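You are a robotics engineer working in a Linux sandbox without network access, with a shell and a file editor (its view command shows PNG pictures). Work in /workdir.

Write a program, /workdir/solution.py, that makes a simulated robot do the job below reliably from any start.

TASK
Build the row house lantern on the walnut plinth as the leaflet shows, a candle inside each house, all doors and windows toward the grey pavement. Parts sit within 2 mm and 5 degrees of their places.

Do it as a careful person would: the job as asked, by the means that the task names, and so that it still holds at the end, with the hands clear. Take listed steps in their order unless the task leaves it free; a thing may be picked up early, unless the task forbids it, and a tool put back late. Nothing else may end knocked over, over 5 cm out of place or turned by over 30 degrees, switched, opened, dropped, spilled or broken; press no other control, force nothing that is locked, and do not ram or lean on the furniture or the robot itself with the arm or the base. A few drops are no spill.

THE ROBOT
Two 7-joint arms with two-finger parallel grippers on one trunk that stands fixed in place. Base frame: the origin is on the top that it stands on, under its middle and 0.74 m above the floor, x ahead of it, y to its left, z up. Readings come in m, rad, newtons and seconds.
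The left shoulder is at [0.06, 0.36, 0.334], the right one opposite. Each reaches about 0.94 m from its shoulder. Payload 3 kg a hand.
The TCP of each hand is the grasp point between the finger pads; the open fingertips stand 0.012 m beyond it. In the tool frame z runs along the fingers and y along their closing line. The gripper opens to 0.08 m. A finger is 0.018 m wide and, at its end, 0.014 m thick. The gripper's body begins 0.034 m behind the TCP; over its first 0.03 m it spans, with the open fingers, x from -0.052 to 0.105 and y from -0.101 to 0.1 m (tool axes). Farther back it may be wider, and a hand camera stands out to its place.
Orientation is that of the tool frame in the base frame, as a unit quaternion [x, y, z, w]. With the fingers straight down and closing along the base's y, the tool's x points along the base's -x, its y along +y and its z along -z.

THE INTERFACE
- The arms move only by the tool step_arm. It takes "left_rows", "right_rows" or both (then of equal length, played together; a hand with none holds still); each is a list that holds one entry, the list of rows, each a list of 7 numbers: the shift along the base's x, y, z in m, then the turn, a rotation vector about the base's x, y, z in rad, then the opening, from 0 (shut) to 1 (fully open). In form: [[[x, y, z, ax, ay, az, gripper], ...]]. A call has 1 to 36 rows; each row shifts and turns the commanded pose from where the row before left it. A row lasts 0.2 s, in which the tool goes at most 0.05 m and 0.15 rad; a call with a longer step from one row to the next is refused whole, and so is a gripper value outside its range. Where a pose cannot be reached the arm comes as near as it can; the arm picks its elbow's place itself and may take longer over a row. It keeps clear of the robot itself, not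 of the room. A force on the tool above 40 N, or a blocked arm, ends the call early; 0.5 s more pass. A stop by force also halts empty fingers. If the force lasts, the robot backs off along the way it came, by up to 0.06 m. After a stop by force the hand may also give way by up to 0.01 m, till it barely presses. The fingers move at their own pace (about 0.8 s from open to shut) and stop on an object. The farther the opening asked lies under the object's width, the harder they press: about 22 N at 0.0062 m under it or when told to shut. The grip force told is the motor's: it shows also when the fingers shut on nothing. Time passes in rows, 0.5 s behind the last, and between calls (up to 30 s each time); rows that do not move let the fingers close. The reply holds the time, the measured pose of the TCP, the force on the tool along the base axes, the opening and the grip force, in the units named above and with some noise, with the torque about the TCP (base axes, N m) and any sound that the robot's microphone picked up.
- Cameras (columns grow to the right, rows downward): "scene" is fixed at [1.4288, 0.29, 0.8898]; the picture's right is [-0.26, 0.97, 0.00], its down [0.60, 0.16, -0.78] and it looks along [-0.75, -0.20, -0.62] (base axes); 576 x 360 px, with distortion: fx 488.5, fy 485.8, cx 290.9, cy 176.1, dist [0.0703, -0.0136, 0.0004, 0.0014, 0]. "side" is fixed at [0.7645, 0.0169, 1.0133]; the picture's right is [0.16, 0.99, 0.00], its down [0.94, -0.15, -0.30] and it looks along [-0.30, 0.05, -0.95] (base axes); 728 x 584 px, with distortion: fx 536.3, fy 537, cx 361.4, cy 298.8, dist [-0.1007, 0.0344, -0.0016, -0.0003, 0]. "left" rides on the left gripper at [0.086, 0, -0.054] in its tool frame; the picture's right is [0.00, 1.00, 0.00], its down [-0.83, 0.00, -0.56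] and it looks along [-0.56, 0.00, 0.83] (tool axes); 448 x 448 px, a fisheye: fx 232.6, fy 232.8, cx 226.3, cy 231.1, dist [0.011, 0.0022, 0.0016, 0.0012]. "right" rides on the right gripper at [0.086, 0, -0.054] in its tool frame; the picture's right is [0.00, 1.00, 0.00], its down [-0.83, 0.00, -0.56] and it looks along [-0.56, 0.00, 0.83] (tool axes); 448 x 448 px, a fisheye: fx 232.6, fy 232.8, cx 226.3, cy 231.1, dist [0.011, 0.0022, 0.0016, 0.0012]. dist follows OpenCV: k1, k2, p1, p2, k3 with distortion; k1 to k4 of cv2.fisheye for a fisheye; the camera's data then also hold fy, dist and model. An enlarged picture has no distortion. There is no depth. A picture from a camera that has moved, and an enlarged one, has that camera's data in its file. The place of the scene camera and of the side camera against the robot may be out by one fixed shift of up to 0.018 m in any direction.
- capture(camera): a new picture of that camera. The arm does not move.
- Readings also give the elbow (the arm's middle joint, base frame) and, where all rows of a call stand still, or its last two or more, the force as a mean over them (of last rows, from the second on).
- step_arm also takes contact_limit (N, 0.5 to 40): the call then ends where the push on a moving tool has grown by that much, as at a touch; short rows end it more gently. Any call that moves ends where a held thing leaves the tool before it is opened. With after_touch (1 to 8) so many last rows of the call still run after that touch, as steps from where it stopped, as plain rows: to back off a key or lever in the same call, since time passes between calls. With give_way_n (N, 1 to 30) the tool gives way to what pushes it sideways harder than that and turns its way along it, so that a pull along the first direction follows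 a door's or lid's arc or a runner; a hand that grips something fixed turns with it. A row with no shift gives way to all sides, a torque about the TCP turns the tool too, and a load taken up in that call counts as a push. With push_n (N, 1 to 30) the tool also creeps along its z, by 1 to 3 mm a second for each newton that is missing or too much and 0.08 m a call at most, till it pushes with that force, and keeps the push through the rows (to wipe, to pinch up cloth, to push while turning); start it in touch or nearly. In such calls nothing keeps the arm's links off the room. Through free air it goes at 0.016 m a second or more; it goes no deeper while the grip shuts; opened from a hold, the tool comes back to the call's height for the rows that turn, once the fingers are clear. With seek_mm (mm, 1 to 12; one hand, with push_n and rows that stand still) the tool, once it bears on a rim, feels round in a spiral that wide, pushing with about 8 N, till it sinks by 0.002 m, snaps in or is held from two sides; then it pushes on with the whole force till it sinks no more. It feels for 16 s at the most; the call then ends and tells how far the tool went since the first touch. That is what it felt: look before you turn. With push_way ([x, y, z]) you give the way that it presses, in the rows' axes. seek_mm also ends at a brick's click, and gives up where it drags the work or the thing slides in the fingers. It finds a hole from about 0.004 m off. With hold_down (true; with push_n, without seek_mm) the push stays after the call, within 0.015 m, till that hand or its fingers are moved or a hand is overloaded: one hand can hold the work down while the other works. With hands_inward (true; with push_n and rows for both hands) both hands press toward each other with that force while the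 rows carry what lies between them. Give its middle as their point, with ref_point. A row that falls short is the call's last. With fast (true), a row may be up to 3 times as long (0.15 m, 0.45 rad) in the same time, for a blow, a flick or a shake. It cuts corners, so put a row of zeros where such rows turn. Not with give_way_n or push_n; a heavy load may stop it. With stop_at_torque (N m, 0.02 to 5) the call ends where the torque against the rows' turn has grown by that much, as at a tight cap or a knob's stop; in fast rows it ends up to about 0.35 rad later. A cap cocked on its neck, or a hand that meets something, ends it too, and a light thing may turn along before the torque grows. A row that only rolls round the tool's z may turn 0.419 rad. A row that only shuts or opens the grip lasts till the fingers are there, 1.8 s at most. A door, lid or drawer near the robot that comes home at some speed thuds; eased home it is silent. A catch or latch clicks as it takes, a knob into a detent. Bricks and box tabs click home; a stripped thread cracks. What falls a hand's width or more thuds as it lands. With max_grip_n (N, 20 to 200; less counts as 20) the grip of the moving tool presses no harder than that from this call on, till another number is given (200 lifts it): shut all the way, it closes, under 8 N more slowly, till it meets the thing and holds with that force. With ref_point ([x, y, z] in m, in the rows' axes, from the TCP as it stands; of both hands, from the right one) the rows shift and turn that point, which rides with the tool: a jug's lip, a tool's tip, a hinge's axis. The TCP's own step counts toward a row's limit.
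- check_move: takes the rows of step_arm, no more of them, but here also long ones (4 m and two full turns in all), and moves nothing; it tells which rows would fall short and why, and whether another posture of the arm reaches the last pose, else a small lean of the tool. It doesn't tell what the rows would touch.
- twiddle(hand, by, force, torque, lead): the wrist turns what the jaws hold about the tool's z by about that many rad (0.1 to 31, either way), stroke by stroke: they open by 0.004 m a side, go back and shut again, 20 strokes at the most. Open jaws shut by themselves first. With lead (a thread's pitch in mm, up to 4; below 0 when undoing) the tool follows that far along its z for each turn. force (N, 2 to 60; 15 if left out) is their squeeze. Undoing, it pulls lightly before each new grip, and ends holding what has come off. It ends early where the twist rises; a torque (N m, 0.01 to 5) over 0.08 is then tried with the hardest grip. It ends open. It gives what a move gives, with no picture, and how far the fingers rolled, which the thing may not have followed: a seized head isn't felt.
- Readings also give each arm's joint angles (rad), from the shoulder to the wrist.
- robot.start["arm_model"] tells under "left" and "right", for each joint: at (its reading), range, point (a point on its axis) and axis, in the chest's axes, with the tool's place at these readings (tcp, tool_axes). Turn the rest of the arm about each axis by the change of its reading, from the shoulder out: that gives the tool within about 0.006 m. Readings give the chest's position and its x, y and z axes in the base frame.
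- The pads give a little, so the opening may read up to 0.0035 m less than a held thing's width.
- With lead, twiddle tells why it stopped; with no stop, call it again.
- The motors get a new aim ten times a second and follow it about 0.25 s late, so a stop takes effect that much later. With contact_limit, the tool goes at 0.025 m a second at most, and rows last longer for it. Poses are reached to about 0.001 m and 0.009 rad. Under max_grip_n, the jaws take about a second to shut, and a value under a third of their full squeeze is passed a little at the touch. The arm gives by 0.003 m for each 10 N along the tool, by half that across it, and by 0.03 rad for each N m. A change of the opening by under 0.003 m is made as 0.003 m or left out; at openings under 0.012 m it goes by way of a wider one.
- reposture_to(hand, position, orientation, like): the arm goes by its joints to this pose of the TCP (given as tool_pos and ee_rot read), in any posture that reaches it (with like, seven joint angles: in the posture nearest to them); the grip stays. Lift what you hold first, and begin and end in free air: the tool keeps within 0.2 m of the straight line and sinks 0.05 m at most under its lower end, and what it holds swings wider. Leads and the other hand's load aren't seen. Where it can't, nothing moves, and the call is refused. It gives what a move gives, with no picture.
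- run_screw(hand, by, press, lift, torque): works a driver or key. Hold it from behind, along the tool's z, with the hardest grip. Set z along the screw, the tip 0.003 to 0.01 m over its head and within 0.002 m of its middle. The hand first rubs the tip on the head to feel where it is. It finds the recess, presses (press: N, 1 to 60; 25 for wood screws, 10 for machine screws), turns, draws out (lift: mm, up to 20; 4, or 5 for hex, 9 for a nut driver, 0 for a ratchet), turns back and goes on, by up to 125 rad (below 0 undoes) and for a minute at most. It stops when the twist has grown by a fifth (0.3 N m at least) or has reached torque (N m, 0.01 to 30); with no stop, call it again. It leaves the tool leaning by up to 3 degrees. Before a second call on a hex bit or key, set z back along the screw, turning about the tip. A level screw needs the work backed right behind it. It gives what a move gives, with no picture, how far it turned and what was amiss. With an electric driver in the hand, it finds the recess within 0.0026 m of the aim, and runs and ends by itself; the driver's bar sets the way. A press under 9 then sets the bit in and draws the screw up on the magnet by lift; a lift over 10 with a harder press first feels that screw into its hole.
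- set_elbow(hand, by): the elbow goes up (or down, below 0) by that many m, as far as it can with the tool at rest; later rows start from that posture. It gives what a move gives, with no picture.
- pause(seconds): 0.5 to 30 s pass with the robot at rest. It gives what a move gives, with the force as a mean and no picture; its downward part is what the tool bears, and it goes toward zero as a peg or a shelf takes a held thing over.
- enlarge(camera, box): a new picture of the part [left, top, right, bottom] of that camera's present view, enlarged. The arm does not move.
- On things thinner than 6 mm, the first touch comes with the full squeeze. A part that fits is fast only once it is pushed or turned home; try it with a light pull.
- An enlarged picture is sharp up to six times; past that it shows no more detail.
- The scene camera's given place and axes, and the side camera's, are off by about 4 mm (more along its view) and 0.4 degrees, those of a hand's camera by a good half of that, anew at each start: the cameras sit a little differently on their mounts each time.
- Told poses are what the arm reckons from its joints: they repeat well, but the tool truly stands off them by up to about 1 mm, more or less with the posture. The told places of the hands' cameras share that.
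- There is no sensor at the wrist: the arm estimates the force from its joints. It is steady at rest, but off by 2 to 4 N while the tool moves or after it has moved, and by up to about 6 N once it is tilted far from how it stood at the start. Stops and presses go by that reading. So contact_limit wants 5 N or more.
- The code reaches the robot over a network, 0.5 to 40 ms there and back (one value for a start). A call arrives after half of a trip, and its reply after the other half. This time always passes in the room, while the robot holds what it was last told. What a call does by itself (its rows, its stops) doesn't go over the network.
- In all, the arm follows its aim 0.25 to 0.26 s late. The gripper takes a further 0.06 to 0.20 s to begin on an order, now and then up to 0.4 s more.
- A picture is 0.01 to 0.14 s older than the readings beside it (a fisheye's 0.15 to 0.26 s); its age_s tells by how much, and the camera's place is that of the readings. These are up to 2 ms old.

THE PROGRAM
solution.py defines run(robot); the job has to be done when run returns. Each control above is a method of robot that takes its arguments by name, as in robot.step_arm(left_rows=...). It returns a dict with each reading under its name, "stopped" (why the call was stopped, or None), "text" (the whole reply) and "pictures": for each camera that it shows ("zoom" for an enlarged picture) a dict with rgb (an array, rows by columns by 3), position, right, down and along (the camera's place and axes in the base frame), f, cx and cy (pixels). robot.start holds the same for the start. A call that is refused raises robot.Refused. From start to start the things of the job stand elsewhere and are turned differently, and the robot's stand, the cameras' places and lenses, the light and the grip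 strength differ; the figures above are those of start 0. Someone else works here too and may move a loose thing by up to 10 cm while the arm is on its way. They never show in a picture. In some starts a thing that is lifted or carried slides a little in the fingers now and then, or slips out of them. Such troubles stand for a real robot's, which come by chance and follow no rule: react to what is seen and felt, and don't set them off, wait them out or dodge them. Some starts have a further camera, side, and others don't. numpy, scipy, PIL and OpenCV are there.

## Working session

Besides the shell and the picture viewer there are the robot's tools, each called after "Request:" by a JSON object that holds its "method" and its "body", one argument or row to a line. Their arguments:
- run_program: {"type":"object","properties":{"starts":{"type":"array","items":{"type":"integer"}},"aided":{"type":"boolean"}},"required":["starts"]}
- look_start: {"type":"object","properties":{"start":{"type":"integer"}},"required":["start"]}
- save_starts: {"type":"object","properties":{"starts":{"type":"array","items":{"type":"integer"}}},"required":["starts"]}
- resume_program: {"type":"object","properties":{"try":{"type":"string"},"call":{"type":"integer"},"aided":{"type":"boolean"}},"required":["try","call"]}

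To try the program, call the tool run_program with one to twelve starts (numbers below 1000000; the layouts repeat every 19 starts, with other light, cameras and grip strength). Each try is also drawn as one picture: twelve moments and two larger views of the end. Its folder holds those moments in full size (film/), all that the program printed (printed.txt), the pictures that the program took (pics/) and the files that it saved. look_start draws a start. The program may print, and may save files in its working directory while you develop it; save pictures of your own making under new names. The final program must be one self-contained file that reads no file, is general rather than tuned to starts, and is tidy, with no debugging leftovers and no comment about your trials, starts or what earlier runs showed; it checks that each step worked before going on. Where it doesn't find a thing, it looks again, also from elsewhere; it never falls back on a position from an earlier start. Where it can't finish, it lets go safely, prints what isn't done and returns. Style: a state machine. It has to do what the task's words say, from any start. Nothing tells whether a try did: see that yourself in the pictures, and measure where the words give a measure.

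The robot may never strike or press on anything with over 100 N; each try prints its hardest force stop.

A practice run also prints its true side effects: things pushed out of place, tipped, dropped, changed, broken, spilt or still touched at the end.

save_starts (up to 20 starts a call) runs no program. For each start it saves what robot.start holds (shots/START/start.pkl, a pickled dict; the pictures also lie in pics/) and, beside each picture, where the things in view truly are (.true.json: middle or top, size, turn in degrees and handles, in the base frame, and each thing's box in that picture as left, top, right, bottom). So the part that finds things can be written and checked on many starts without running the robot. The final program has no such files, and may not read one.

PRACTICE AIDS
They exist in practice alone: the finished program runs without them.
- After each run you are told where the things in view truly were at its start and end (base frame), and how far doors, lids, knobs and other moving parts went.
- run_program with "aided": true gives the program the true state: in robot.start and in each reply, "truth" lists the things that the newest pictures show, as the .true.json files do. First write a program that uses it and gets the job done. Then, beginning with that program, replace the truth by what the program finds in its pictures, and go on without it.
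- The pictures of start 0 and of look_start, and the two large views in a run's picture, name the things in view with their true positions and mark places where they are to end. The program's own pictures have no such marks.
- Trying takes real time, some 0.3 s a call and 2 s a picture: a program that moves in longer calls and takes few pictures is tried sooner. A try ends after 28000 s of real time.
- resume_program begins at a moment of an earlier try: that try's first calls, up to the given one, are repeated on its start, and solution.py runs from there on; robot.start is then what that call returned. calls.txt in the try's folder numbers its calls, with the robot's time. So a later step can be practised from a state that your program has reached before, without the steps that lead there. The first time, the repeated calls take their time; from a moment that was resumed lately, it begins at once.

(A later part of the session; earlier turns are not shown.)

```bash
cd /workdir; ls; ls dev dev/src runs; wc -l dev/src/*.py; cat dev/src/p8_job.py
```

```text
dev
pics
runs
shots
solution.py
start0
dev:
base.py
build.py
ed.py
kin0.py
meas.py
mont.py
mont2.py
off.py
par1.pkl
par2.pkl
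scene_10.pkl
scene_13.pkl
scene_15.pkl
scene_24.pkl
scene_3.pkl
scene_8.pkl
sf1.py
sf2.py
sf3.py
sf4.py
shapefit.py
src
t_arm.py
t_balls.py
t_bias.py
t_big.py
t_cal.py
t_cal2.py
t_col.py
t_find.py
t_find2.py
t_find3.py
t_mast.py
t_mast2.py
t_off.py
t_off2.py
t_pl.py
t_plan.py
t_track.py
t_track2.py
t_why.py
t_why2.py
t_why3.py
tr1.py
util.py
x_log.py
x_mast.py
x_survey.py
x_trim.py

dev/src:
p0_head.py
p1_mesh.py
p2_kit.py
p3_world.py
p4_arm.py
p5_see.py
p6_find.py
p7_plan.py
p8_job.py

runs:
002_start1
003_start0
004_start0
005_start0
006_start0
007_start0
008_start15
009_start10
009_start13
009_start24
009_start3
009_start8
010_start3
011_start3
012_start3
013_start6
014_start0
015_start0
016_start0
017_start0
018_start12
018_start15
018_start6
   91 dev/src/p0_head.py
  141 dev/src/p1_mesh.py
  151 dev/src/p2_kit.py
   82 dev/src/p3_world.py
  250 dev/src/p4_arm.py
  382 dev/src/p5_see.py
  133 dev/src/p6_find.py
  181 dev/src/p7_plan.py
  500 dev/src/p8_job.py
 1911 total
# ---------------------------------------------------------------- the job

WORK_MIDDLE, WORK_REACH = np.array([0.42, 0.05, 0]), 0.5
PARKED = {'left': 45 * DEG, 'right': -110 * DEG}
# Each survey's stations: their distance and bearings from the left arm, the hand's twist and the view's slope.
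SURVEYS = ((0.48, (2, -24, -50, -76), 0, 22), (0.52, (12, -16, -44, -70), -60, 12), (0.5, (-6, -32, -58, -80), 50, 30))
TILES = [(right, down) for right in (-0.25, 0.25) for down in (-0.37, 0.14)]
# Views of the plinth that calibrate a camera: azimuth from the arm's bearing, slope, distance.
CALIBRATION = ((-5, 40, 0.3), (85, 10, 0.22), (175, 30, 0.3), (-95, 30, 0.2), (-50, 25, 0.45))
SEARCH_ORDER = (GROUND['teal'], GROUND['yellow'], GROUND['red'], FLAT, GABLE, MANSARD, TREE, CANDLE, CHIMNEY)
MOST_SETBACKS, MOST_SURVEYS = 10, 24
OFFSET_LIMIT, RISE_LIMIT, TURN_LIMIT = 1.5 * MM, 2.2 * MM, 3 * DEG
PLAY, TURN_PLAY = 0.45 * MM, 0.8 * DEG


class State(Enum):
    SURVEY = auto()
    CALIBRATE = auto()
    TAKE_STOCK = auto()
    CHOOSE = auto()
    INSPECT = auto()
    PLAN = auto()
    APPROACH = auto()
    GRASP = auto()
    TRANSPORT = auto()
    SEAT = auto()
    RELEASE = auto()
    VERIFY = auto()
    PUT_BACK = auto()
    RECOVER = auto()
    FINISH = auto()
    DONE = auto()


@dataclass
class Errand:
    """A part, the poses that it may be put in, and a test of them.  A final one takes it to its place."""
    part: Thing
    goals: list
    useful: callable = anywhere
    final: bool = False


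def mismatch(thing, frame):
    """By how much a thing's middle is beside and above where a pose would put it, and turned from that."""
    shift, rotation = thing.centre - thing.at(frame).centre, frame[:3, :3].T @ thing.frame[:3, :3]
    return length(shift[:2]), shift[2], lean(rotation) if thing.kind.spun else length(turn_between(np.eye(3), rotation))


def hovers(tool):
    """Poses above one of the tool from which the camera sees past a held part to where it goes."""
    tilt = np.arcsin(tool[2, 0])
    back = np.clip(60 * MM * np.tan(min(37 * DEG + tilt, 80 * DEG)), 0, 80 * MM) * level(hand_azimuth(tool))
    return [shifted(tool, rise * MM * Z - share * back) for rise in (60, 80, 110, 150) for share in (1, 0.5, 1.5, 0)]


class Builder:
    """The state machine.  Each state has a method of its name, which returns the next state."""

    def __init__(self, robot):
        self.robot = robot
        self.arms = [Arm(robot, 'left'), Arm(robot, 'right')]
        self.cameras = {arm: Camera(arm) for arm in self.arms}
        self.scene = Scene([MAST] + [arm.pedestal for arm in self.arms])
        self.steps, self.setbacks = leaflet_steps(), Counter()
        self.placed, self.verified, self.reviewed = {}, set(), False
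        self.surveys, self.fruitless, self.wides, self.tiles = 0, 0, [], []
        self.arm = self.plinth = self.step = self.part = self.errand = self.stance = None

    def run(self):
        state = State.SURVEY
        while state is not State.DONE:
            try:
                state = getattr(self, state.name.lower())()
            except (Halted, self.robot.Refused) as trouble:
                state = self.setback(trouble, State.RECOVER)
                if self.setbacks[self.step] > 2 * MOST_SETBACKS:
                    state = State.FINISH

    # -- helpers

    @property
    def camera(self):
        return self.cameras[self.arm]

    def setback(self, reason, state):
        self.setbacks[self.step] += 1
        print(f'Setback with {self.step or "the survey"}: {reason}')
        return state

    def use(self, arm):
        """Parks the other arm, so that this one has the table to itself."""
        if arm is not self.arm:
            other, = set(self.arms) - {arm}
            other.stand(PARKED[other.name])
            if self.arm:
                arm.stand(0)
            self.arm = arm

    def solve(self, task, point, without=None):
        """A planner's answer to a task; the arm takes another posture if only that gives one."""
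        things, whim = self.scene.others(without), self.setbacks[self.step]
        answer = task(Planner(self.arm, things, None, whim))
        for posture in self.arm.postures(point):
            if not answer and task(Planner(self.arm, things, posture, whim)):
                self.arm.stand(*posture)
                answer = task(Planner(self.arm, things, None, whim))
        return answer

    def go_to(self, tools, ceiling=LOOSE):
        """Brings the hand to rest at the first of these poses that it can reach."""
        way = tools and self.solve(lambda planner: planner.visit(tools, ceiling), tools[0][:3, 3])
        if way:
            self.arm.drive(way.poses)
            self.arm.settle()
        return bool(way)

    def look_at(self, thing, azimuths, slopes=(35, 22), margin=25 * MM):
        """A close picture of a thing from the first of the azimuths that gives a free view, or None."""
        camera, covers = self.camera, self.scene.others(thing)
        top = carry(thing.frame, thing.shape.hull[::5])
        top = top[top[:, 2] > thing.centre[2]]

        def is_free(tool):
            eye = (tool @ camera.mount)[:3, 3]
            return np.any([cover.hides(eye, top) for cover in covers], axis=0).mean() < 0.35

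        tools = (camera.viewpoint(thing.centre, azimuth, slope * DEG, distance)
                 for azimuth in azimuths for distance in (0.24, 0.33, 0.44) for slope in slopes)
        if self.go_to(list(filter(is_free, tools))):
            return camera.picture_of(thing.centre, thing.shape.radius + margin)
        return None

    def refit(self, thing, picture, reach, firmness=CLOSE_UP, hint=0):
        covers, guess = self.scene.others(thing), thing.at(shifted(thing.frame, hint))
        return Fit.of(settle(guess, [picture], covers, reach, firmness), [picture], covers)

    def move_build(self, frame):
        """Puts the plinth at a pose, and with it all that is built on it."""
        change = frame @ inverse(self.plinth.frame)
        for thing in [self.plinth, *self.placed.values()]:
            thing.frame = change @ thing.frame

    def follow_plinth(self, hint):
        """Measures the plinth from where the camera is, given a hint of its shift; tells whether it is there."""
        picture = self.camera.picture_of(self.plinth.centre, self.plinth.shape.radius)
        fit = self.refit(self.plinth, picture, 3 * MM, hint=np.clip(hint, -1.5 * MM, 1.5 * MM))
        if fit.edges < LIKELY and fit.seen > 0.15:
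            return False
        self.move_build(levelled(fit.thing.frame))
        return True

    def lose(self, part, reason):
        """Forgets a part that is not where it was thought to be."""
        self.scene.things.remove(part)
        self.placed = {step: thing for step, thing in self.placed.items() if thing is not part}
        return self.setback(reason, State.SURVEY)

    def doubt_tops(self):
        """Has the top part of each house and each tree verified once more."""
        self.verified &= {step.under for step in self.placed}

    def holds(self):
        return self.arm.load is not None and self.arm.gap > self.stance.grip.width / 2

    def stagings(self, part, rests):
        """Poses for putting a part down on free spots."""
        return [self.scene.resting(part.kind, turn(angle * DEG * Z) @ rest, spot).frame
                for spot in self.scene.free_spots(part, self.plinth.centre)
                for rest in rests for angle in range(0, 360, 45)]

    def errands(self):
        """What may be done to get the step's part to its place, the most direct first."""
        part, known = self.part, {}
        goals, upright = spins(part.kind, self.plinth.frame @ self.step.place), part.kind.rests[:1]

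        def leads_on(frame):
            spot = part.at(frame).centre.round(3).tobytes()
            if spot not in known:
                known[spot] = any(Planner(arm, self.scene.others(part), posture).transfer(part.at(frame), goals, anywhere)
                                  for arm in self.arms for posture in arm.postures(frame[:3, 3])[:2])
            return known[spot]

        if part.kind.spun or lean(part.frame) < 30 * DEG:
            yield Errand(part, goals, final=True)
        yield Errand(part, self.stagings(part, upright), leads_on)
        if lean(part.frame) > 30 * DEG:
            yield Errand(part, self.stagings(part, [rest for rest in part.kind.rests[1:] if rest[2, 2] > -0.8]))
        loose = [thing for thing in self.scene.things if thing.kind.pads and thing not in [part, *self.placed.values()]]
        for thing in sorted(loose, key=lambda thing: length(thing.centre - part.centre)):
            if length(thing.centre - part.centre) < 0.11:
                yield Errand(thing, self.stagings(thing, [thing.frame[:3, :3]]))

    # -- the states

    def survey(self):
        """Looks over the table from above and finds the plinth, the leaflet and the trays."""
        if self.surveys == MOST_SURVEYS:
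            return State.FINISH
        self.use(self.arms[0])
        camera, scene = self.camera, self.scene
        radius, bearings, twist, slope = SURVEYS[self.surveys % len(SURVEYS)]
        self.surveys, self.wides, self.tiles = self.surveys + 1, [], []
        for bearing in bearings:
            target = self.arm.base + radius * level(bearing * DEG)
            if self.go_to([camera.viewpoint(target, (bearing + twist + more) * DEG, slope * DEG, 0.5)
                           for more in (0, -30, 30, -60, 60, 90, -90, 120)], UNSEEN):
                self.wides.append(camera.enlarge((0, 0), 0.64))
                self.tiles += [camera.enlarge(direction, 0.293) for direction in TILES]
        if not self.wides:
            raise Halted('no station can be reached')
        if camera.gains is None:
            camera.balance(self.wides, square(0.3, 30) + WORK_MIDDLE)
        scene.recheck(scene.all(PLINTH), self.wides, SURE)
        if not scene.all(PLINTH):
            self.find_plinth()
        scene.recheck(scene.all(LEAFLET, TRAY), self.wides, 0.7 * LIKELY)
        for kind, count in ((LEAFLET, 1), (TRAY, 2)):
            if len(scene.all(kind)) < count:
                scene.search(kind, kind.rests, self.wides, WORK_MIDDLE, WORK_REACH, count - len(scene.all(kind)))
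        if not (scene.all(PLINTH) and scene.all(LEAFLET)):
            return State.SURVEY
        self.doubt_tops()
        return State.TAKE_STOCK if camera.calibrated else State.CALIBRATE

    def find_plinth(self):
        """Searches for the plinth; what is built on it goes with it."""
        kind, scene = BARE_PLINTH if self.placed else PLINTH, Scene(self.scene.fixtures + self.scene.all(LEAFLET))
        scene.search(kind, kind.rests, self.wides, WORK_MIDDLE, WORK_REACH, 1)
        for found in scene.things:
            self.plinth = self.plinth or Thing(PLINTH.shape, np.eye(4), PLINTH)
            self.move_build(levelled(found.frame))
            self.scene.things.append(self.plinth)

    def calibrate(self):
        """Looks at the plinth from all sides to learn how the camera sits on the hand."""
        camera, plinth, covers = self.camera, self.plinth, self.scene.others(self.plinth)
        bearing, pictures = self.arm.bearing(plinth.centre), []
        for azimuth, slope, distance in CALIBRATION:
            if self.go_to([camera.viewpoint(plinth.centre, bearing + (azimuth + more) * DEG, slope * DEG, distance + back)
                           for back in (0, 0.08, 0.16) for more in (0, 25, -25)]):
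                pictures.append(camera.enlarge((0, -0.04), 0.474))
        if camera.gains is None and pictures:
            camera.balance(pictures, square(0.2, 30) + plinth.frame[:3, 3])
        hull = carry(plinth.frame, plinth.shape.hull[::20])
        far = [picture for picture in self.wides + self.tiles
               if picture.camera is camera and picture.shows(hull, covers).mean() > 0.6]
        found = calibrate(camera, plinth, pictures + far, covers)
        if len(pictures) < 3 or min(Fit.of(found, [picture], covers, 1 * MM).edges for picture in pictures) < LIKELY:
            camera.error = np.eye(4)
            return self.setback('the views of the plinth do not agree', State.SURVEY)
        camera.calibrated = True
        self.move_build(levelled(found.frame))
        return State.TAKE_STOCK if self.arm is self.arms[0] else State.PLAN

    def take_stock(self):
        """Finds the loose parts in the survey's pictures; looks again from elsewhere if one is missing."""
        scene = self.scene
        for thing in scene.all(TRAY, LEAFLET):
            views = best_views(self.wides, thing.centre, thing.shape.radius, scene.others(thing), 3)
            thing.frame = settle(thing, views, scene.others(thing), 5 * MM).frame
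        scene.recheck([thing for thing in scene.things if thing.kind.pads and thing not in self.placed.values()], self.tiles)
        for rests, kind in itertools.product((slice(0, 1), slice(1, None)), SEARCH_ORDER):
            missing = sum(step.kind in look_alikes(kind) for step in self.steps) - len(scene.all(*look_alikes(kind)))
            if missing > 0:
                scene.search(kind, kind.rests[rests], self.tiles, WORK_MIDDLE, WORK_REACH, missing)
        complete = len(scene.things) >= len(self.steps) + 4
        self.fruitless = 0 if complete else self.fruitless + 1
        return State.SURVEY if 0 < self.fruitless < len(SURVEYS) else State.CHOOSE

    def choose(self):
        """Picks the leaflet's next step and a part for it."""
        due = [step for step in self.steps if step not in self.verified and self.setbacks[step] < MOST_SETBACKS
               and (step.under is None or step.under in self.verified)]
        if not due and not self.reviewed:
            self.reviewed = True
            self.doubt_tops()
            return State.CHOOSE
        if not due:
            return State.FINISH
        self.use(self.arms[0])
        self.step = step = min(due, key=lambda step: (step.panel, self.setbacks[step] // 3))
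        if step in self.placed:
            return State.VERIFY
        goal = carry(self.plinth.frame, step.place[:3, 3])
        parts = [thing for thing in self.scene.all(*look_alikes(step.kind)) if thing not in self.placed.values()]
        parts = [thing for thing in parts if thing.kind is step.kind] or parts
        if not parts:
            return self.setback('no such part is to be seen', State.SURVEY)
        parts.sort(key=lambda thing: length(thing.centre - goal))
        self.part = parts[self.setbacks[step] // 2 % len(parts)]
        return State.INSPECT

    def inspect(self):
        """Makes sure from near by what the part is, how it lies and where its front is."""
        part = self.part
        for _ in range(3):
            front = self.arm.bearing(part.centre) if part.kind.spun else np.arctan2(*-part.frame[1::-1, 1])
            picture = self.look_at(part, front + np.array([0, 30, -30, 180, 150, 210, 55, -55, 90, -90]) * DEG)
            if picture is None:
                return State.PLAN
            covers, rests = self.scene.others(part), part.kind.rests
            fit = self.scene.examine(part.kind, rests[:1], part.centre, [picture], covers)
            if fit.edges < CERTAIN or lean(part.frame) > 10 * DEG:
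                fit = self.scene.examine(part.kind, rests, part.centre, [picture], covers)
            if fit.edges < LIKELY or fit.paint < 0.3:
                return self.lose(part, 'the part has gone')
            shift, _, angle = mismatch(part, fit.thing.frame)
            part.shape, part.frame, part.kind = fit.thing.shape, fit.thing.frame, fit.thing.kind
            if shift < 10 * MM and angle < 20 * DEG:
                break
        return State.PLAN if part.kind is self.step.kind else self.setback('it is another part', State.CHOOSE)

    def plan(self):
        """Finds an errand for the part, and an arm and a grip for that errand."""
        for self.errand in self.errands():
            part, goals, useful = self.errand.part, self.errand.goals, self.errand.useful
            stances = self.solve(lambda planner: planner.transfer(part, goals, useful), part.centre, part)
            if stances:
                self.stance = stances[0]
                return State.APPROACH
            other, = set(self.arms) - {self.arm}
            if any(Planner(other, self.scene.others(part), posture).transfer(part, goals, useful)
                   for posture in other.postures(part.centre)) and self.setbacks[self.step] < MOST_SETBACKS:
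                self.use(other)
                return self.setback('it takes the other arm', State.PLAN if self.camera.calibrated else State.CALIBRATE)
        return self.setback('there is no way to grip it', State.SURVEY)

    def approach(self):
        """Stands off from the part, ready to grip, and measures it a last time."""
        part, tool = self.errand.part, self.stance.tool
        self.arm.order = self.stance.gap
        if not self.go_to([shifted(tool, away * MM * way) for away in (80, 110, 150) for way in (-tool[:3, 2], Z)]):
            return self.setback('there is no room above the part', State.CHOOSE)
        picture = self.camera.picture_of(part.centre, part.shape.radius + 15 * MM)
        fit = self.refit(part, picture, 6 * MM, CLOSE_UP if lean(part.frame) < 1 * DEG else TUMBLED)
        if fit.edges < LIKELY:
            return self.lose(part, 'the part has gone')
        part.frame = fit.thing.frame
        return State.GRASP

    def grasp(self):
        """Feels down round the part, shuts the fingers and checks what they hold."""
        arm, part, planned = self.arm, self.errand.part, self.stance
        frame = min(spins(part.kind, part.frame), key=lambda frame: np.abs(frame - planned.frame).sum())
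        self.stance = pick = Stance(Planner(arm, self.scene.others(part)), planned.grip, frame, 0)
        if not (pick.opening and pick.way):
            return self.setback('the grip no longer fits', State.CHOOSE)
        arm.order = pick.gap
        arm.drive(pick.way.lead)
        if arm.feel_down(pick.tool, 3 * MM) > 2.5 * MM:
            arm.lift(60 * MM)
            return self.setback('the hand met something', State.CHOOSE)
        arm.grip(0)
        if not -6 * MM < arm.gap - pick.grip.width < 2.5 * MM:
            arm.grip(max(pick.gap, arm.gap + 6 * MM))
            arm.lift(60 * MM)
            return self.setback('the fingers do not hold it', State.CHOOSE)
        arm.load, part.frame = pick.grip.load, frame
        self.scene.things.remove(part)
        self.placed = {step: thing for step, thing in self.placed.items() if thing is not part}
        return State.TRANSPORT

    def transport(self):
        """Carries the part to just above where it goes."""
        errand, grip = self.errand, self.stance.grip
        put = self.solve(lambda planner: planner.delivery(grip, errand.goals, errand.useful), errand.goals[0][:3, 3])
        if not (put and self.go_to(hovers(put.tool))):
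            return self.setback('there is no way to carry it', State.PUT_BACK)
        self.stance = put
        return State.SEAT

    def seat(self):
        """Measures the held part and its support from one spot, then feels it down into place."""
        arm, camera, aim = self.arm, self.camera, self.stance.frame
        held = arm.load.at(arm.tool @ arm.load.frame)
        fit = settle_held(held, camera.picture_of(held.centre, held.shape.radius + 12 * MM))
        if not self.holds():
            raise Halted('the part has left the fingers')
        if fit.edges > LIKELY:
            arm.load = held.at(inverse(arm.tool) @ fit.thing.frame)
        elif self.errand.final:
            return self.setback('the part sits oddly in the fingers', State.PUT_BACK)
        if self.errand.final:
            aim = self.aim(aim)
            if aim is None:
                return self.setback('its support is not where it was', State.PUT_BACK)
        grip = Grip(held.kind, inverse(arm.load.frame), self.stance.grip.width)
        put = Planner(arm, self.scene.others()).delivery(grip, [aim], anywhere)
        if put is None:
            return self.setback('the fingers have no room', State.PUT_BACK)
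        self.stance = put
        arm.drive(put.way.lead)
        if arm.feel_down(shifted(put.tool, 0.3 * MM * Z), 11 * MM) > 2 * MM and self.errand.final:
            return self.setback('it does not go down', State.TRANSPORT if self.setbacks[self.step] % 3 < 2 else State.PUT_BACK)
        return State.RELEASE

    def aim(self, planned):
        """Where to seat the part: on its support, and within the joint's play toward the plinth's grid; or None."""
        step = self.step
        support = self.placed[step.support] if step.support else self.plinth
        fit = self.refit(support, self.camera.picture_of(planned[:3, 3], 50 * MM), 4 * MM)
        if fit.edges < LIKELY or not self.follow_plinth(fit.thing.centre - support.centre):
            return None
        place = fit.thing.frame @ (inverse(step.support.place) if step.support else np.eye(4)) @ step.place
        if step.kind.spun:
            return pose(place[:3, 3], planned[:3, :3])
        due = self.plinth.frame @ step.place
        shift = np.clip(0.75 * (due - place)[:3, 3], -PLAY, PLAY) * (1, 1, 0)
        angle = heading(place) + np.clip(wrapped(heading(due) - heading(place)), -TURN_PLAY, TURN_PLAY)
        return pose(place[:3, 3] + shift, turn(angle * Z))

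    def release(self):
        """Opens the fingers at the moment when the part is on its mark."""
        arm, part = self.arm, self.errand.part
        if self.errand.final:
            arm.trim(self.stance.tool)
            self.placed[self.step], self.reviewed = part, False
        arm.grip(self.stance.gap)
        arm.load, part.frame = None, self.stance.frame
        self.scene.things.append(part)
        return State.VERIFY if self.errand.final else self.setback('a part is set aside', State.CHOOSE)

    def verify(self):
        """Measures the step's part against the plinth."""
        step, part = self.step, self.placed[self.step]
        picture = self.look_at(part, hand_azimuth(self.arm.tool) + np.array([0, 40, -40, 90, -90, 135, -135, 180]) * DEG)
        if picture is None:
            return self.setback('it cannot be seen', State.SURVEY)
        fit = self.refit(part, picture, 5 * MM)
        if fit.edges < CERTAIN:
            crooked = self.refit(part, picture, 15 * MM, TUMBLED)
            fit = crooked if crooked.edges > fit.edges + 0.15 else fit
        if not self.follow_plinth((fit.thing.centre - part.centre) * (fit.edges > LIKELY)):
            return self.setback('the plinth is not where it was', State.SURVEY)
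        if fit.edges < LIKELY:
            self.verified.discard(step.under)
            return self.lose(part, 'it is not in its place')
        part.frame = fit.thing.frame
        shift, rise, angle = mismatch(part, self.plinth.frame @ step.place)
        if shift > OFFSET_LIMIT + 0.2 * MM * self.setbacks[step] or rise > RISE_LIMIT or angle > TURN_LIMIT:
            self.part = part
            return self.setback(f'it is {shift / MM:.1f} mm and {angle / DEG:.1f} degrees off', State.PLAN)
        self.verified.add(step)
        return State.CHOOSE

    def put_back(self):
        """Takes the held part back to where it came from or to a free spot, or else lowers it where it is."""
        arm, part = self.arm, self.errand.part
        if self.setbacks[self.step] < MOST_SETBACKS + 3:
            self.errand = Errand(part, [part.frame] + self.stagings(part, [part.kind.rests[0], part.frame[:3, :3]]))
            return State.TRANSPORT
        self.let_go()
        return State.SURVEY

    def let_go(self):
        """Lowers what is held until it rests, and opens the fingers."""
        arm = self.arm
        held = arm.load.at(arm.tool @ arm.load.frame)
        arm.feel_down(shifted(arm.tool, -carry(held.frame, held.shape.hull)[:, 2].min() * Z), 5 * MM)
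        arm.grip(arm.gap + 10 * MM)
        arm.load = None

    def recover(self):
        """Gets the hand clear after a move went wrong."""
        arm = self.arm
        if arm is None:
            return State.SURVEY
        arm.settle()
        if self.holds():
            arm.lift(40 * MM)
            return State.PUT_BACK
        if arm.load and self.errand.final:
            part = arm.load.at(self.plinth.frame @ self.step.place)
            if length((arm.tool @ arm.load.frame - part.frame)[:2, 3]) < 15 * MM:
                self.scene.things.append(part)
                self.placed[self.step], self.reviewed = part, False
                arm.load = None
                arm.lift(60 * MM)
                return State.VERIFY
        arm.load = None
        arm.stand(*arm.postures(arm.tool[:3, 3])[0])
        return State.SURVEY

    def finish(self):
        """Leaves the hands empty and clear, and tells how far the job got."""
        try:
            if self.arm:
                if self.holds():
                    self.let_go()
                self.arm.stand(0)
        except (Halted, self.robot.Refused) as trouble:
            print(f'The arm could not be parked: {trouble}')
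        undone = [str(step) for step in self.steps if step not in self.verified]
        print('Not done: ' + ', '.join(undone) if undone else 'The lantern is built.')
        return State.DONE


def run(robot):
    Builder(robot).run()
```

```bash
cd /workdir; cat dev/src/p0_head.py dev/src/p3_world.py dev/src/p4_arm.py
```

```text
"""Builds the row house lantern on its plinth.

The hand cameras find every thing by fitting a model of its edges and colours to
enlarged pictures.  A planner tests each grip against models of the arms and of all
that stands on the table.  A state machine takes the parts in the leaflet's order:
locate, plan, grasp, carry, seat, verify.
"""
import heapq
import itertools
from collections import Counter
from dataclasses import dataclass
from enum import Enum, auto
from functools import cached_property

import cv2
import numpy as np
from scipy.spatial.transform import Rotation

MM = 1e-3
DEG = np.pi / 180
X, Y, Z = np.eye(3)


# ---------------------------------------------------------------- poses

def turn(vector):
    """The rotation matrix of a rotation vector."""
    return cv2.Rodrigues(np.asarray(vector, float))[0]


def turn_between(start, end):
    """The rotation vector that takes one rotation matrix to another."""
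    return Rotation.from_matrix(end @ start.T).as_rotvec()


def pose(position=(0, 0, 0), rotation=np.eye(3)):
    result = np.eye(4)
    result[:3, :3], result[:3, 3] = rotation, position
    return result


def inverse(frame):
    return pose(-frame[:3, :3].T @ frame[:3, 3], frame[:3, :3].T)


def carry(frame, points):
    """Points given in a frame, as seen from that frame's parent."""
    return points @ frame[:3, :3].T + frame[:3, 3]


def shifted(frame, shift):
    return pose(frame[:3, 3] + shift, frame[:3, :3])


def nudged(frame, step, pivot):
    """A frame shifted by step[:3] and turned by step[3:] about a pivot."""
    rotation = turn(step[3:])
    return pose(pivot + step[:3] + rotation @ (frame[:3, 3] - pivot), rotation @ frame[:3, :3])


def heading(frame):
    return np.arctan2(frame[1, 0] - frame[0, 1], frame[0, 0] + frame[1, 1])


def level(azimuth):
    return np.array([np.cos(azimuth), np.sin(azimuth), 0])


def levelled(frame):
    return pose(frame[:3, 3], turn(heading(frame) * Z))


def lean(frame):
    """The angle between a frame's z and the vertical."""
    return np.arccos(np.clip(frame[2, 2], -1, 1))


def wrapped(angle):
    return (angle + np.pi) % (2 * np.pi) - np.pi


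def length(vectors):
    return np.linalg.norm(vectors, axis=-1)


def unit(vectors):
    return vectors / (length(vectors)[..., None] + 1e-15)


def dots(first, second):
    return np.einsum('...i,...i', first, second)
# ---------------------------------------------------------------- things and the room that they take

@dataclass(eq=False)
class Thing:
    """A shape at a pose in the base frame."""
    shape: Shape
    frame: np.ndarray
    kind: Kind = None

    @property
    def centre(self):
        return carry(self.frame, self.shape.centre)

    def at(self, frame):
        return Thing(self.shape, frame, self.kind)

    def distance(self, points, reach):
        """How far points lie from the thing, or the reach where they lie farther."""
        local = carry(inverse(self.frame), points)
        result = np.zeros(len(points)) + reach
        near = (np.abs(local - self.shape.centre) - self.shape.half).max(1) < reach
        if near.any():
            result[near] = np.minimum(result[near], self.shape.distance(local[near]))
        return result

    def hides(self, eye, points):
        rays, towards = unit(points - eye), self.centre - eye
        result = length(towards - (rays @ towards)[:, None] * rays) < self.shape.radius
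        if result.any():
            back = inverse(self.frame)
            result[result] = self.shape.crossed(carry(back, eye), carry(back, points[result]))
        return result


def clearance(things, points, radii=0.0, reach=20 * MM):
    """The least room between balls and things, up to a reach."""
    radii = np.zeros(len(points)) + radii
    low, high = (points - radii[:, None]).min(0), (points + radii[:, None]).max(0)
    for thing in things:
        span = np.abs(thing.frame[:3, :3]) @ thing.shape.half + reach
        if (thing.centre + span > low).all() and (thing.centre - span < high).all():
            reach = min(reach, (thing.distance(points, radii + reach) - radii).min())
    return reach


def fixture(lofts, x=0.0, y=0.0):
    return Thing(Shape(lofts, 1.0), pose((x, y, 0)))


def column(profile, x=0.0):
    return lathed([(0, profile[0][1]), *profile, (0, profile[-1][1])], '-', x)


TABLE = fixture([block((-1500, 1500), (-1500, 1500), (-200, 0))])
MAST = fixture([column([(52, 0), (52, 64), (32, 64), (32, 113), (18, 113), (18, 900)]),
                block((-74, 77), (-30, 30), (92, 114)), column([(41, 92), (41, 130)], -74)])
PEDESTAL = column([(105, 0), (105, 140), (76, 140), (76, 260), (90, 260), (90, 760)])

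FINGER = Shape([loft([[(x * a, y, z) for x, y in ((1, 0), (1, thick), (-1, thick), (-1, 0))] for a, thick, z in (
    (0, 0, -34), (10.5, 26, -34), (10.5, 26, -24), (9, 14, 1), (9, 14, 12), (0, 0, 12))], '-')], 2.5 * MM)
PALM = Shape([boxy([(0, 0, -125), (32, 102, -125), (32, 102, -85), (20, 102, -45), (18, 100, -34), (0, 0, -34)], '-'),
              block((-52, -28), (-16, 16), (-80, -43))], 6 * MM)
CAMERA_BODY = Shape([block((78, 112), (-16, 16), (-80, -46)), block((30, 90), (-10, 10), (-100, -70))], 5 * MM)
PAD_CENTRE, WIDE_OPEN = 3.25 * MM, 80 * MM


def finger_frames(gap):
    return [pose(side * gap / 2 * Y, turn(Z * np.pi * (side < 0))) for side in (1, -1)]


def hand_points(gap):
    """Points on the hand's surface in the tool frame; those of the fingers come first."""
    return np.concatenate([carry(frame, FINGER.hull) for frame in finger_frames(gap)] + [PALM.hull, CAMERA_BODY.hull])


def hand_turn(azimuth, tilt=0.0):
    """Fingers down and camera toward an azimuth; a tilt about the closing line raises the camera."""
    return turn(azimuth * Z) @ np.diag([1.0, -1, -1]) @ turn(tilt * Y)


def hand_azimuth(frame):
    return np.arctan2(frame[0, 1], -frame[1, 1])
# ---------------------------------------------------------------- the arms

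ROW_SHIFT, ROW_TURN, ROWS_PER_CALL = 45 * MM, 0.14, 36
JOINT_MARGIN, ELBOW_BEND, WRIST_OFFSET, WRIST_HEIGHT = 0.1, 0.62, 0.088, 0.21
TOUCH = 7
CRUISE_ROOM, LINK_ROOM, LEAST_ROOM = 15 * MM, 8 * MM, 0.8 * MM
LOOSE, UNSEEN, SAFE_HEIGHT = 0.07, 0.29, 0.42
CLIMBS = np.array([0, 0.03, 0.06, 0.1, 0.16, 0.24, 0.32])
FOREARM = ((0, -0.01, 0.06), (0, 0.075, 0.058), (0.07, 0.085, 0.045), (0.14, 0.065, 0.048),
           (0.21, 0.02, 0.07), (0.3, 0, 0.075))


class Halted(Exception):
    """A move did not get where it was sent."""


@dataclass
class Way:
    """The tool's poses up to a place above the end, those of the descent, and the arm's last posture."""
    lead: list
    descent: list
    posture: np.ndarray

    @property
    def poses(self):
        return self.lead + self.descent


def eased(steps):
    """Shares of a way that begin and end slowly, none of them longer than one of so many steps."""
    count = int(np.ceil(steps)) + 2
    speeds = np.minimum(1, (np.minimum(np.arange(count), np.arange(count)[::-1]) + 0.7) / 2)
    return np.cumsum(speeds) / speeds.sum()


def glide(start, end, swing=None, about=None, shift=ROW_SHIFT):
    """The tool's poses, row by row, from start to end.

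    swing is its turn about the vertical; with about, it keeps to an arc round that point.
    """
    if swing is None:
        swing = wrapped(hand_azimuth(end) - hand_azimuth(start))
    rest = Rotation.from_matrix((turn(swing * Z) @ start[:3, :3]).T @ end[:3, :3]).as_rotvec()
    first, last = start[:3, 3], end[:3, 3]
    span = length(last - first)
    if about is not None:
        near, far = (complex(*(point - about)[:2]) for point in (first, last))
        spiral = np.log(far / near)
        span = np.hypot(abs(spiral) * max(abs(near), abs(far)), last[2] - first[2])
    poses, steps = [], max(span / shift, (abs(swing) + length(rest)) / ROW_TURN)
    for share in eased(steps) if steps > 1e-3 else []:
        position = first + share * (last - first)
        if about is not None:
            point = near * np.exp(share * spiral)
            position[:2] = about[0] + point.real, about[1] + point.imag
        poses.append(pose(position, turn(share * swing * Z) @ start[:3, :3] @ turn(share * rest)))
    return poses


def bulk_points(gap, load):
    """Some points on the hand and on what it holds, in the tool frame."""
    hand = hand_points(gap)[::3]
    return hand if load is None else np.concatenate([hand, carry(load.frame, load.shape.hull[::4])])


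def sweeps_clear(things, poses, points, room):
    """Whether points on the tool keep some room from things in each of the poses."""
    return not poses or clearance(things, np.concatenate([carry(frame, points) for frame in poses]), reach=room) >= room


class Arm:
    """One arm: its readings, a model of its joints and links, and its moves."""

    def __init__(self, robot, name):
        self.robot, self.name = robot, name
        model = robot.start['arm_model'][name]
        chest = pose(robot.start['chest position'], np.array(robot.start['chest axes']).T)
        self.zero, self.limits = np.array(model['at']), np.array(model['range'])
        self.pivots = carry(chest, np.array(model['point']))
        self.axes = unit(np.array(model['axis'])) @ chest[:3, :3].T
        self.home = chest @ pose(model['tcp'], np.array(model['tool_axes']).T)
        self.twists = np.zeros((7, 4, 4))
        self.twists[:, :3, :3] = np.cross(np.eye(3), self.axes[:, None])
        self.twists[:, :3, 3] = np.cross(self.pivots, self.axes)
        self.base = self.pivots[0] * (1, 1, 0)
        self.pedestal = fixture([PEDESTAL], *self.base[:2])
        self.span = length(self.chain(np.eye(7)[3] * ELBOW_BEND)[1][5] - self.pivots[1])
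        self.read(robot.start)
        self.order = min(self.gap, WIDE_OPEN)
        self.load = None

    def read(self, reply):
        rotation = Rotation.from_quat(reply[self.name + '_ee_rot']).as_matrix()
        self.tool = pose(reply[self.name + '_tool_pos'], rotation)
        self.joints = np.array(reply[self.name + '_joint angles'])
        self.gap = reply[self.name + '_finger_gap']
        self.force = np.array(reply[self.name + '_contact_force'])
        return reply['stopped'] if 'stopped' in reply else None

    # -- the model

    def chain(self, joints):
        """The tool's pose and the joints' pivots and axes in a posture."""
        angles = (joints - self.zero)[:, None, None]
        frames = np.eye(4) + np.sin(angles) * self.twists + (1 - np.cos(angles)) * self.twists @ self.twists
        for i in range(1, 7):
            frames[i] = frames[i - 1] @ frames[i]
        pivots = (frames[:, :3, :3] @ self.pivots[..., None])[..., 0] + frames[:, :3, 3]
        return frames[6] @ self.home, pivots, (frames[:, :3, :3] @ self.axes[..., None])[..., 0]

    def follow(self, joints, poses):
        """The postures that the arm takes along poses, or None where it would near a limit."""
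        low = np.minimum(self.limits[:, 0] + JOINT_MARGIN, joints - 0.02)
        high = np.maximum(self.limits[:, 1] - JOINT_MARGIN, joints + 0.02)
        low[3] = min(ELBOW_BEND, joints[3] - 0.02)
        postures = []
        for target in poses:
            before = joints
            for share in (0.5, 1, 1):
                tool, pivots, axes = self.chain(joints)
                error = np.append(target[:3, 3] - tool[:3, 3], cv2.Rodrigues(target[:3, :3] @ tool[:3, :3].T)[0])
                effect = np.hstack([np.cross(axes, tool[:3, 3] - pivots), axes])
                joints = joints + effect @ np.linalg.solve(effect.T @ effect + 1e-7 * np.eye(6), share * error)
            if (joints < low).any() or (joints > high).any() or np.abs(joints - before).max() > 0.45:
                return None
            postures.append(joints)
        return postures

    def links(self, joints):
        """Balls that enclose the links from the elbow to the flange: centres and radii."""
        tool, pivots, axes = self.chain(joints)
        elbow, wrist, back = pivots[3], pivots[5], -tool[:3, 2]
        inward, upward = -np.sign(self.base[1]) * axes[5], np.sign(axes[4] @ (elbow - wrist)) * axes[4]
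        balls = [(elbow, 0.11), (pivots[6], 0.058), (pivots[6] + 0.05 * back, 0.05),
                 (tool[:3, 3] + 0.13 * back, 0.06), (tool[:3, 3] + 0.17 * back, 0.05)]
        balls += [(wrist + along * upward + aside * inward, radius) for along, aside, radius in FOREARM]
        return tuple(np.array(column) for column in zip(*balls))

    def links_clear(self, postures, things):
        if not postures:
            return True
        centres, radii = (np.concatenate(column) for column in zip(*map(self.links, postures)))
        return clearance([thing for thing in things if thing is not self.pedestal], centres, radii) >= LINK_ROOM

    def route(self, joints, start, end, things, gap, load=None, ceiling=LOOSE):
        """A free way up, across above a ceiling and down, or None."""
        hand, laden = bulk_points(gap, None), bulk_points(gap, load)
        swing = wrapped(hand_azimuth(end) - hand_azimuth(start))
        base = ceiling + CRUISE_ROOM - min(carry(frame, laden)[:, 2].min() - frame[2, 3] for frame in (start, end))
        heights = np.unique(np.maximum(base + CLIMBS, min(start[2, 3], end[2, 3])))
        for swing in (swing, swing - 2 * np.pi * np.sign(swing)):
            for height in heights:
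                first, last = (shifted(frame, max(0, height - frame[2, 3]) * Z) for frame in (start, end))
                up, across, down = glide(start, first), glide(first, last, swing, self.base), glide(last, end)
                if not sweeps_clear(things, across, laden, CRUISE_ROOM):
                    continue
                postures = self.follow(joints, up + across + down)
                if postures is None or not self.links_clear(postures[-1:], things):
                    break
                if not sweeps_clear(things, down, hand, LEAST_ROOM):
                    return None
                if self.links_clear(postures[len(up):], things):
                    return Way(up + across, down, postures[-1] if postures else joints)
        return None

    def reaches(self, tool):
        """Whether the wrist can come near enough to a pose of the tool."""
        x, y, z = carry(inverse(tool), self.pivots[1])
        return np.hypot(np.hypot(x, y) - WRIST_OFFSET, z + WRIST_HEIGHT) < self.span

    def bearing(self, point):
        return np.arctan2(*(point[:2] - self.base[:2])[::-1])

    def postures(self, point):
        """The azimuths and elbow swings from which a point may be worked at, the plainest first."""
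        azimuth = np.clip(self.bearing(point), -60 * DEG, 60 * DEG)
        return [(azimuth, swing * DEG * np.sign(self.base[1])) for swing in (0, 50, 90, -50)]

    def easy_posture(self, azimuth, swing=0.0):
        """A high posture that points toward an azimuth and has the elbow swung to one side."""
        hand, joints = np.sign(self.axes[0, 2]), np.array([0, 0.27, 0, 1.55, 0, np.pi - 1.82, 0])
        upright = self.chain(joints)[0]
        for _ in range(round(abs(swing) / 0.1)):
            joints = self.follow(joints + 0.1 * np.sign(swing) * hand * np.array([1, 0, -1, 0, 0, 0, 0]), [upright])[0]
        return joints + azimuth * hand * np.eye(7)[0]

    # -- the moves

    def rows(self, poses):
        return [[*(after[:3, 3] - before[:3, 3]), *turn_between(before[:3, :3], after[:3, :3]), self.order / WIDE_OPEN]
                for before, after in zip([self.tool] + poses, poses)]

    def play(self, rows, **guards):
        """Plays rows; returns why they were stopped, or None."""
        for chunk in np.array_split(rows, -(-len(rows) // ROWS_PER_CALL)) if rows else ():
            stopped = self.read(self.robot.step_arm(**{self.name + '_rows': [chunk.tolist()]}, **guards))
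            if stopped:
                return stopped
        return None

    def drive(self, poses):
        """Moves along poses, all the way."""
        stopped = self.play(self.rows(poses))
        if stopped or poses and length(self.tool[:3, 3] - poses[-1][:3, 3]) > 8 * MM:
            raise Halted(stopped or 'the arm fell short')

    def feel_down(self, end, last_bit):
        """Feels its way down to a pose, slowly over the last bit; returns how far above it the tool stops."""
        for height, shift in ((last_bit, 10 * MM), (0, 2 * MM)):
            if self.play(self.rows(glide(self.tool, shifted(end, height * Z), shift=shift)), contact_limit=TOUCH):
                break
        return self.tool[2, 3] - end[2, 3]

    def trim(self, end):
        """Nudges the tool sideways until it stands exactly over a pose."""
        for _ in range(5):
            error = (end - self.tool)[:3, 3] * (1, 1, 0)
            if length(error) > 0.35 * MM:
                self.play(self.rows([shifted(self.tool, 0.6 * error)]))

    def can_drive(self, poses):
        rows = self.rows(poses[::-1 - len(poses) // ROWS_PER_CALL][::-1])
        return not rows or 'would fall short' not in self.robot.check_move(**{self.name + '_rows': [rows]})['text']

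    def grip(self, gap):
        self.order = min(gap, WIDE_OPEN)
        self.play([[0] * 6 + [self.order / WIDE_OPEN]])

    def settle(self):
        self.read(self.robot.pause(seconds=0.5))

    def lift(self, rise):
        self.play(self.rows(glide(self.tool, shifted(self.tool, rise * Z))))

    def stand(self, azimuth, swing=0.0):
        """Rises clear of everything and goes into an easy posture."""
        first = self.bearing(self.tool[:3, 3])
        if self.tool[2, 3] < SAFE_HEIGHT - 0.05:
            self.lift(max(0, UNSEEN - self.tool[2, 3]))
            high = self.base + np.clip(length((self.tool[:3, 3] - self.base)[:2]), 0.45, 0.6) * level(first) + SAFE_HEIGHT * Z
            ways = [glide(self.tool, pose(high, turn(twist * Z) @ self.tool[:3, :3])) for twist in (0, 0.5, -0.5)]
            self.play(self.rows(next((way for way in ways if self.follow(self.joints, way)), ways[0])))
        for step in np.linspace(first, azimuth, 2 + int(abs(azimuth - first) / (75 * DEG)))[1:]:
            joints = self.easy_posture(step, swing)
            tool = self.chain(joints)[0]
            stopped = self.read(self.robot.reposture_to(
                hand=self.name, position=tool[:3, 3].tolist(), like=joints.tolist(),
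                orientation=Rotation.from_matrix(tool[:3, :3]).as_quat().tolist()))
            if stopped:
                raise Halted(stopped)
```

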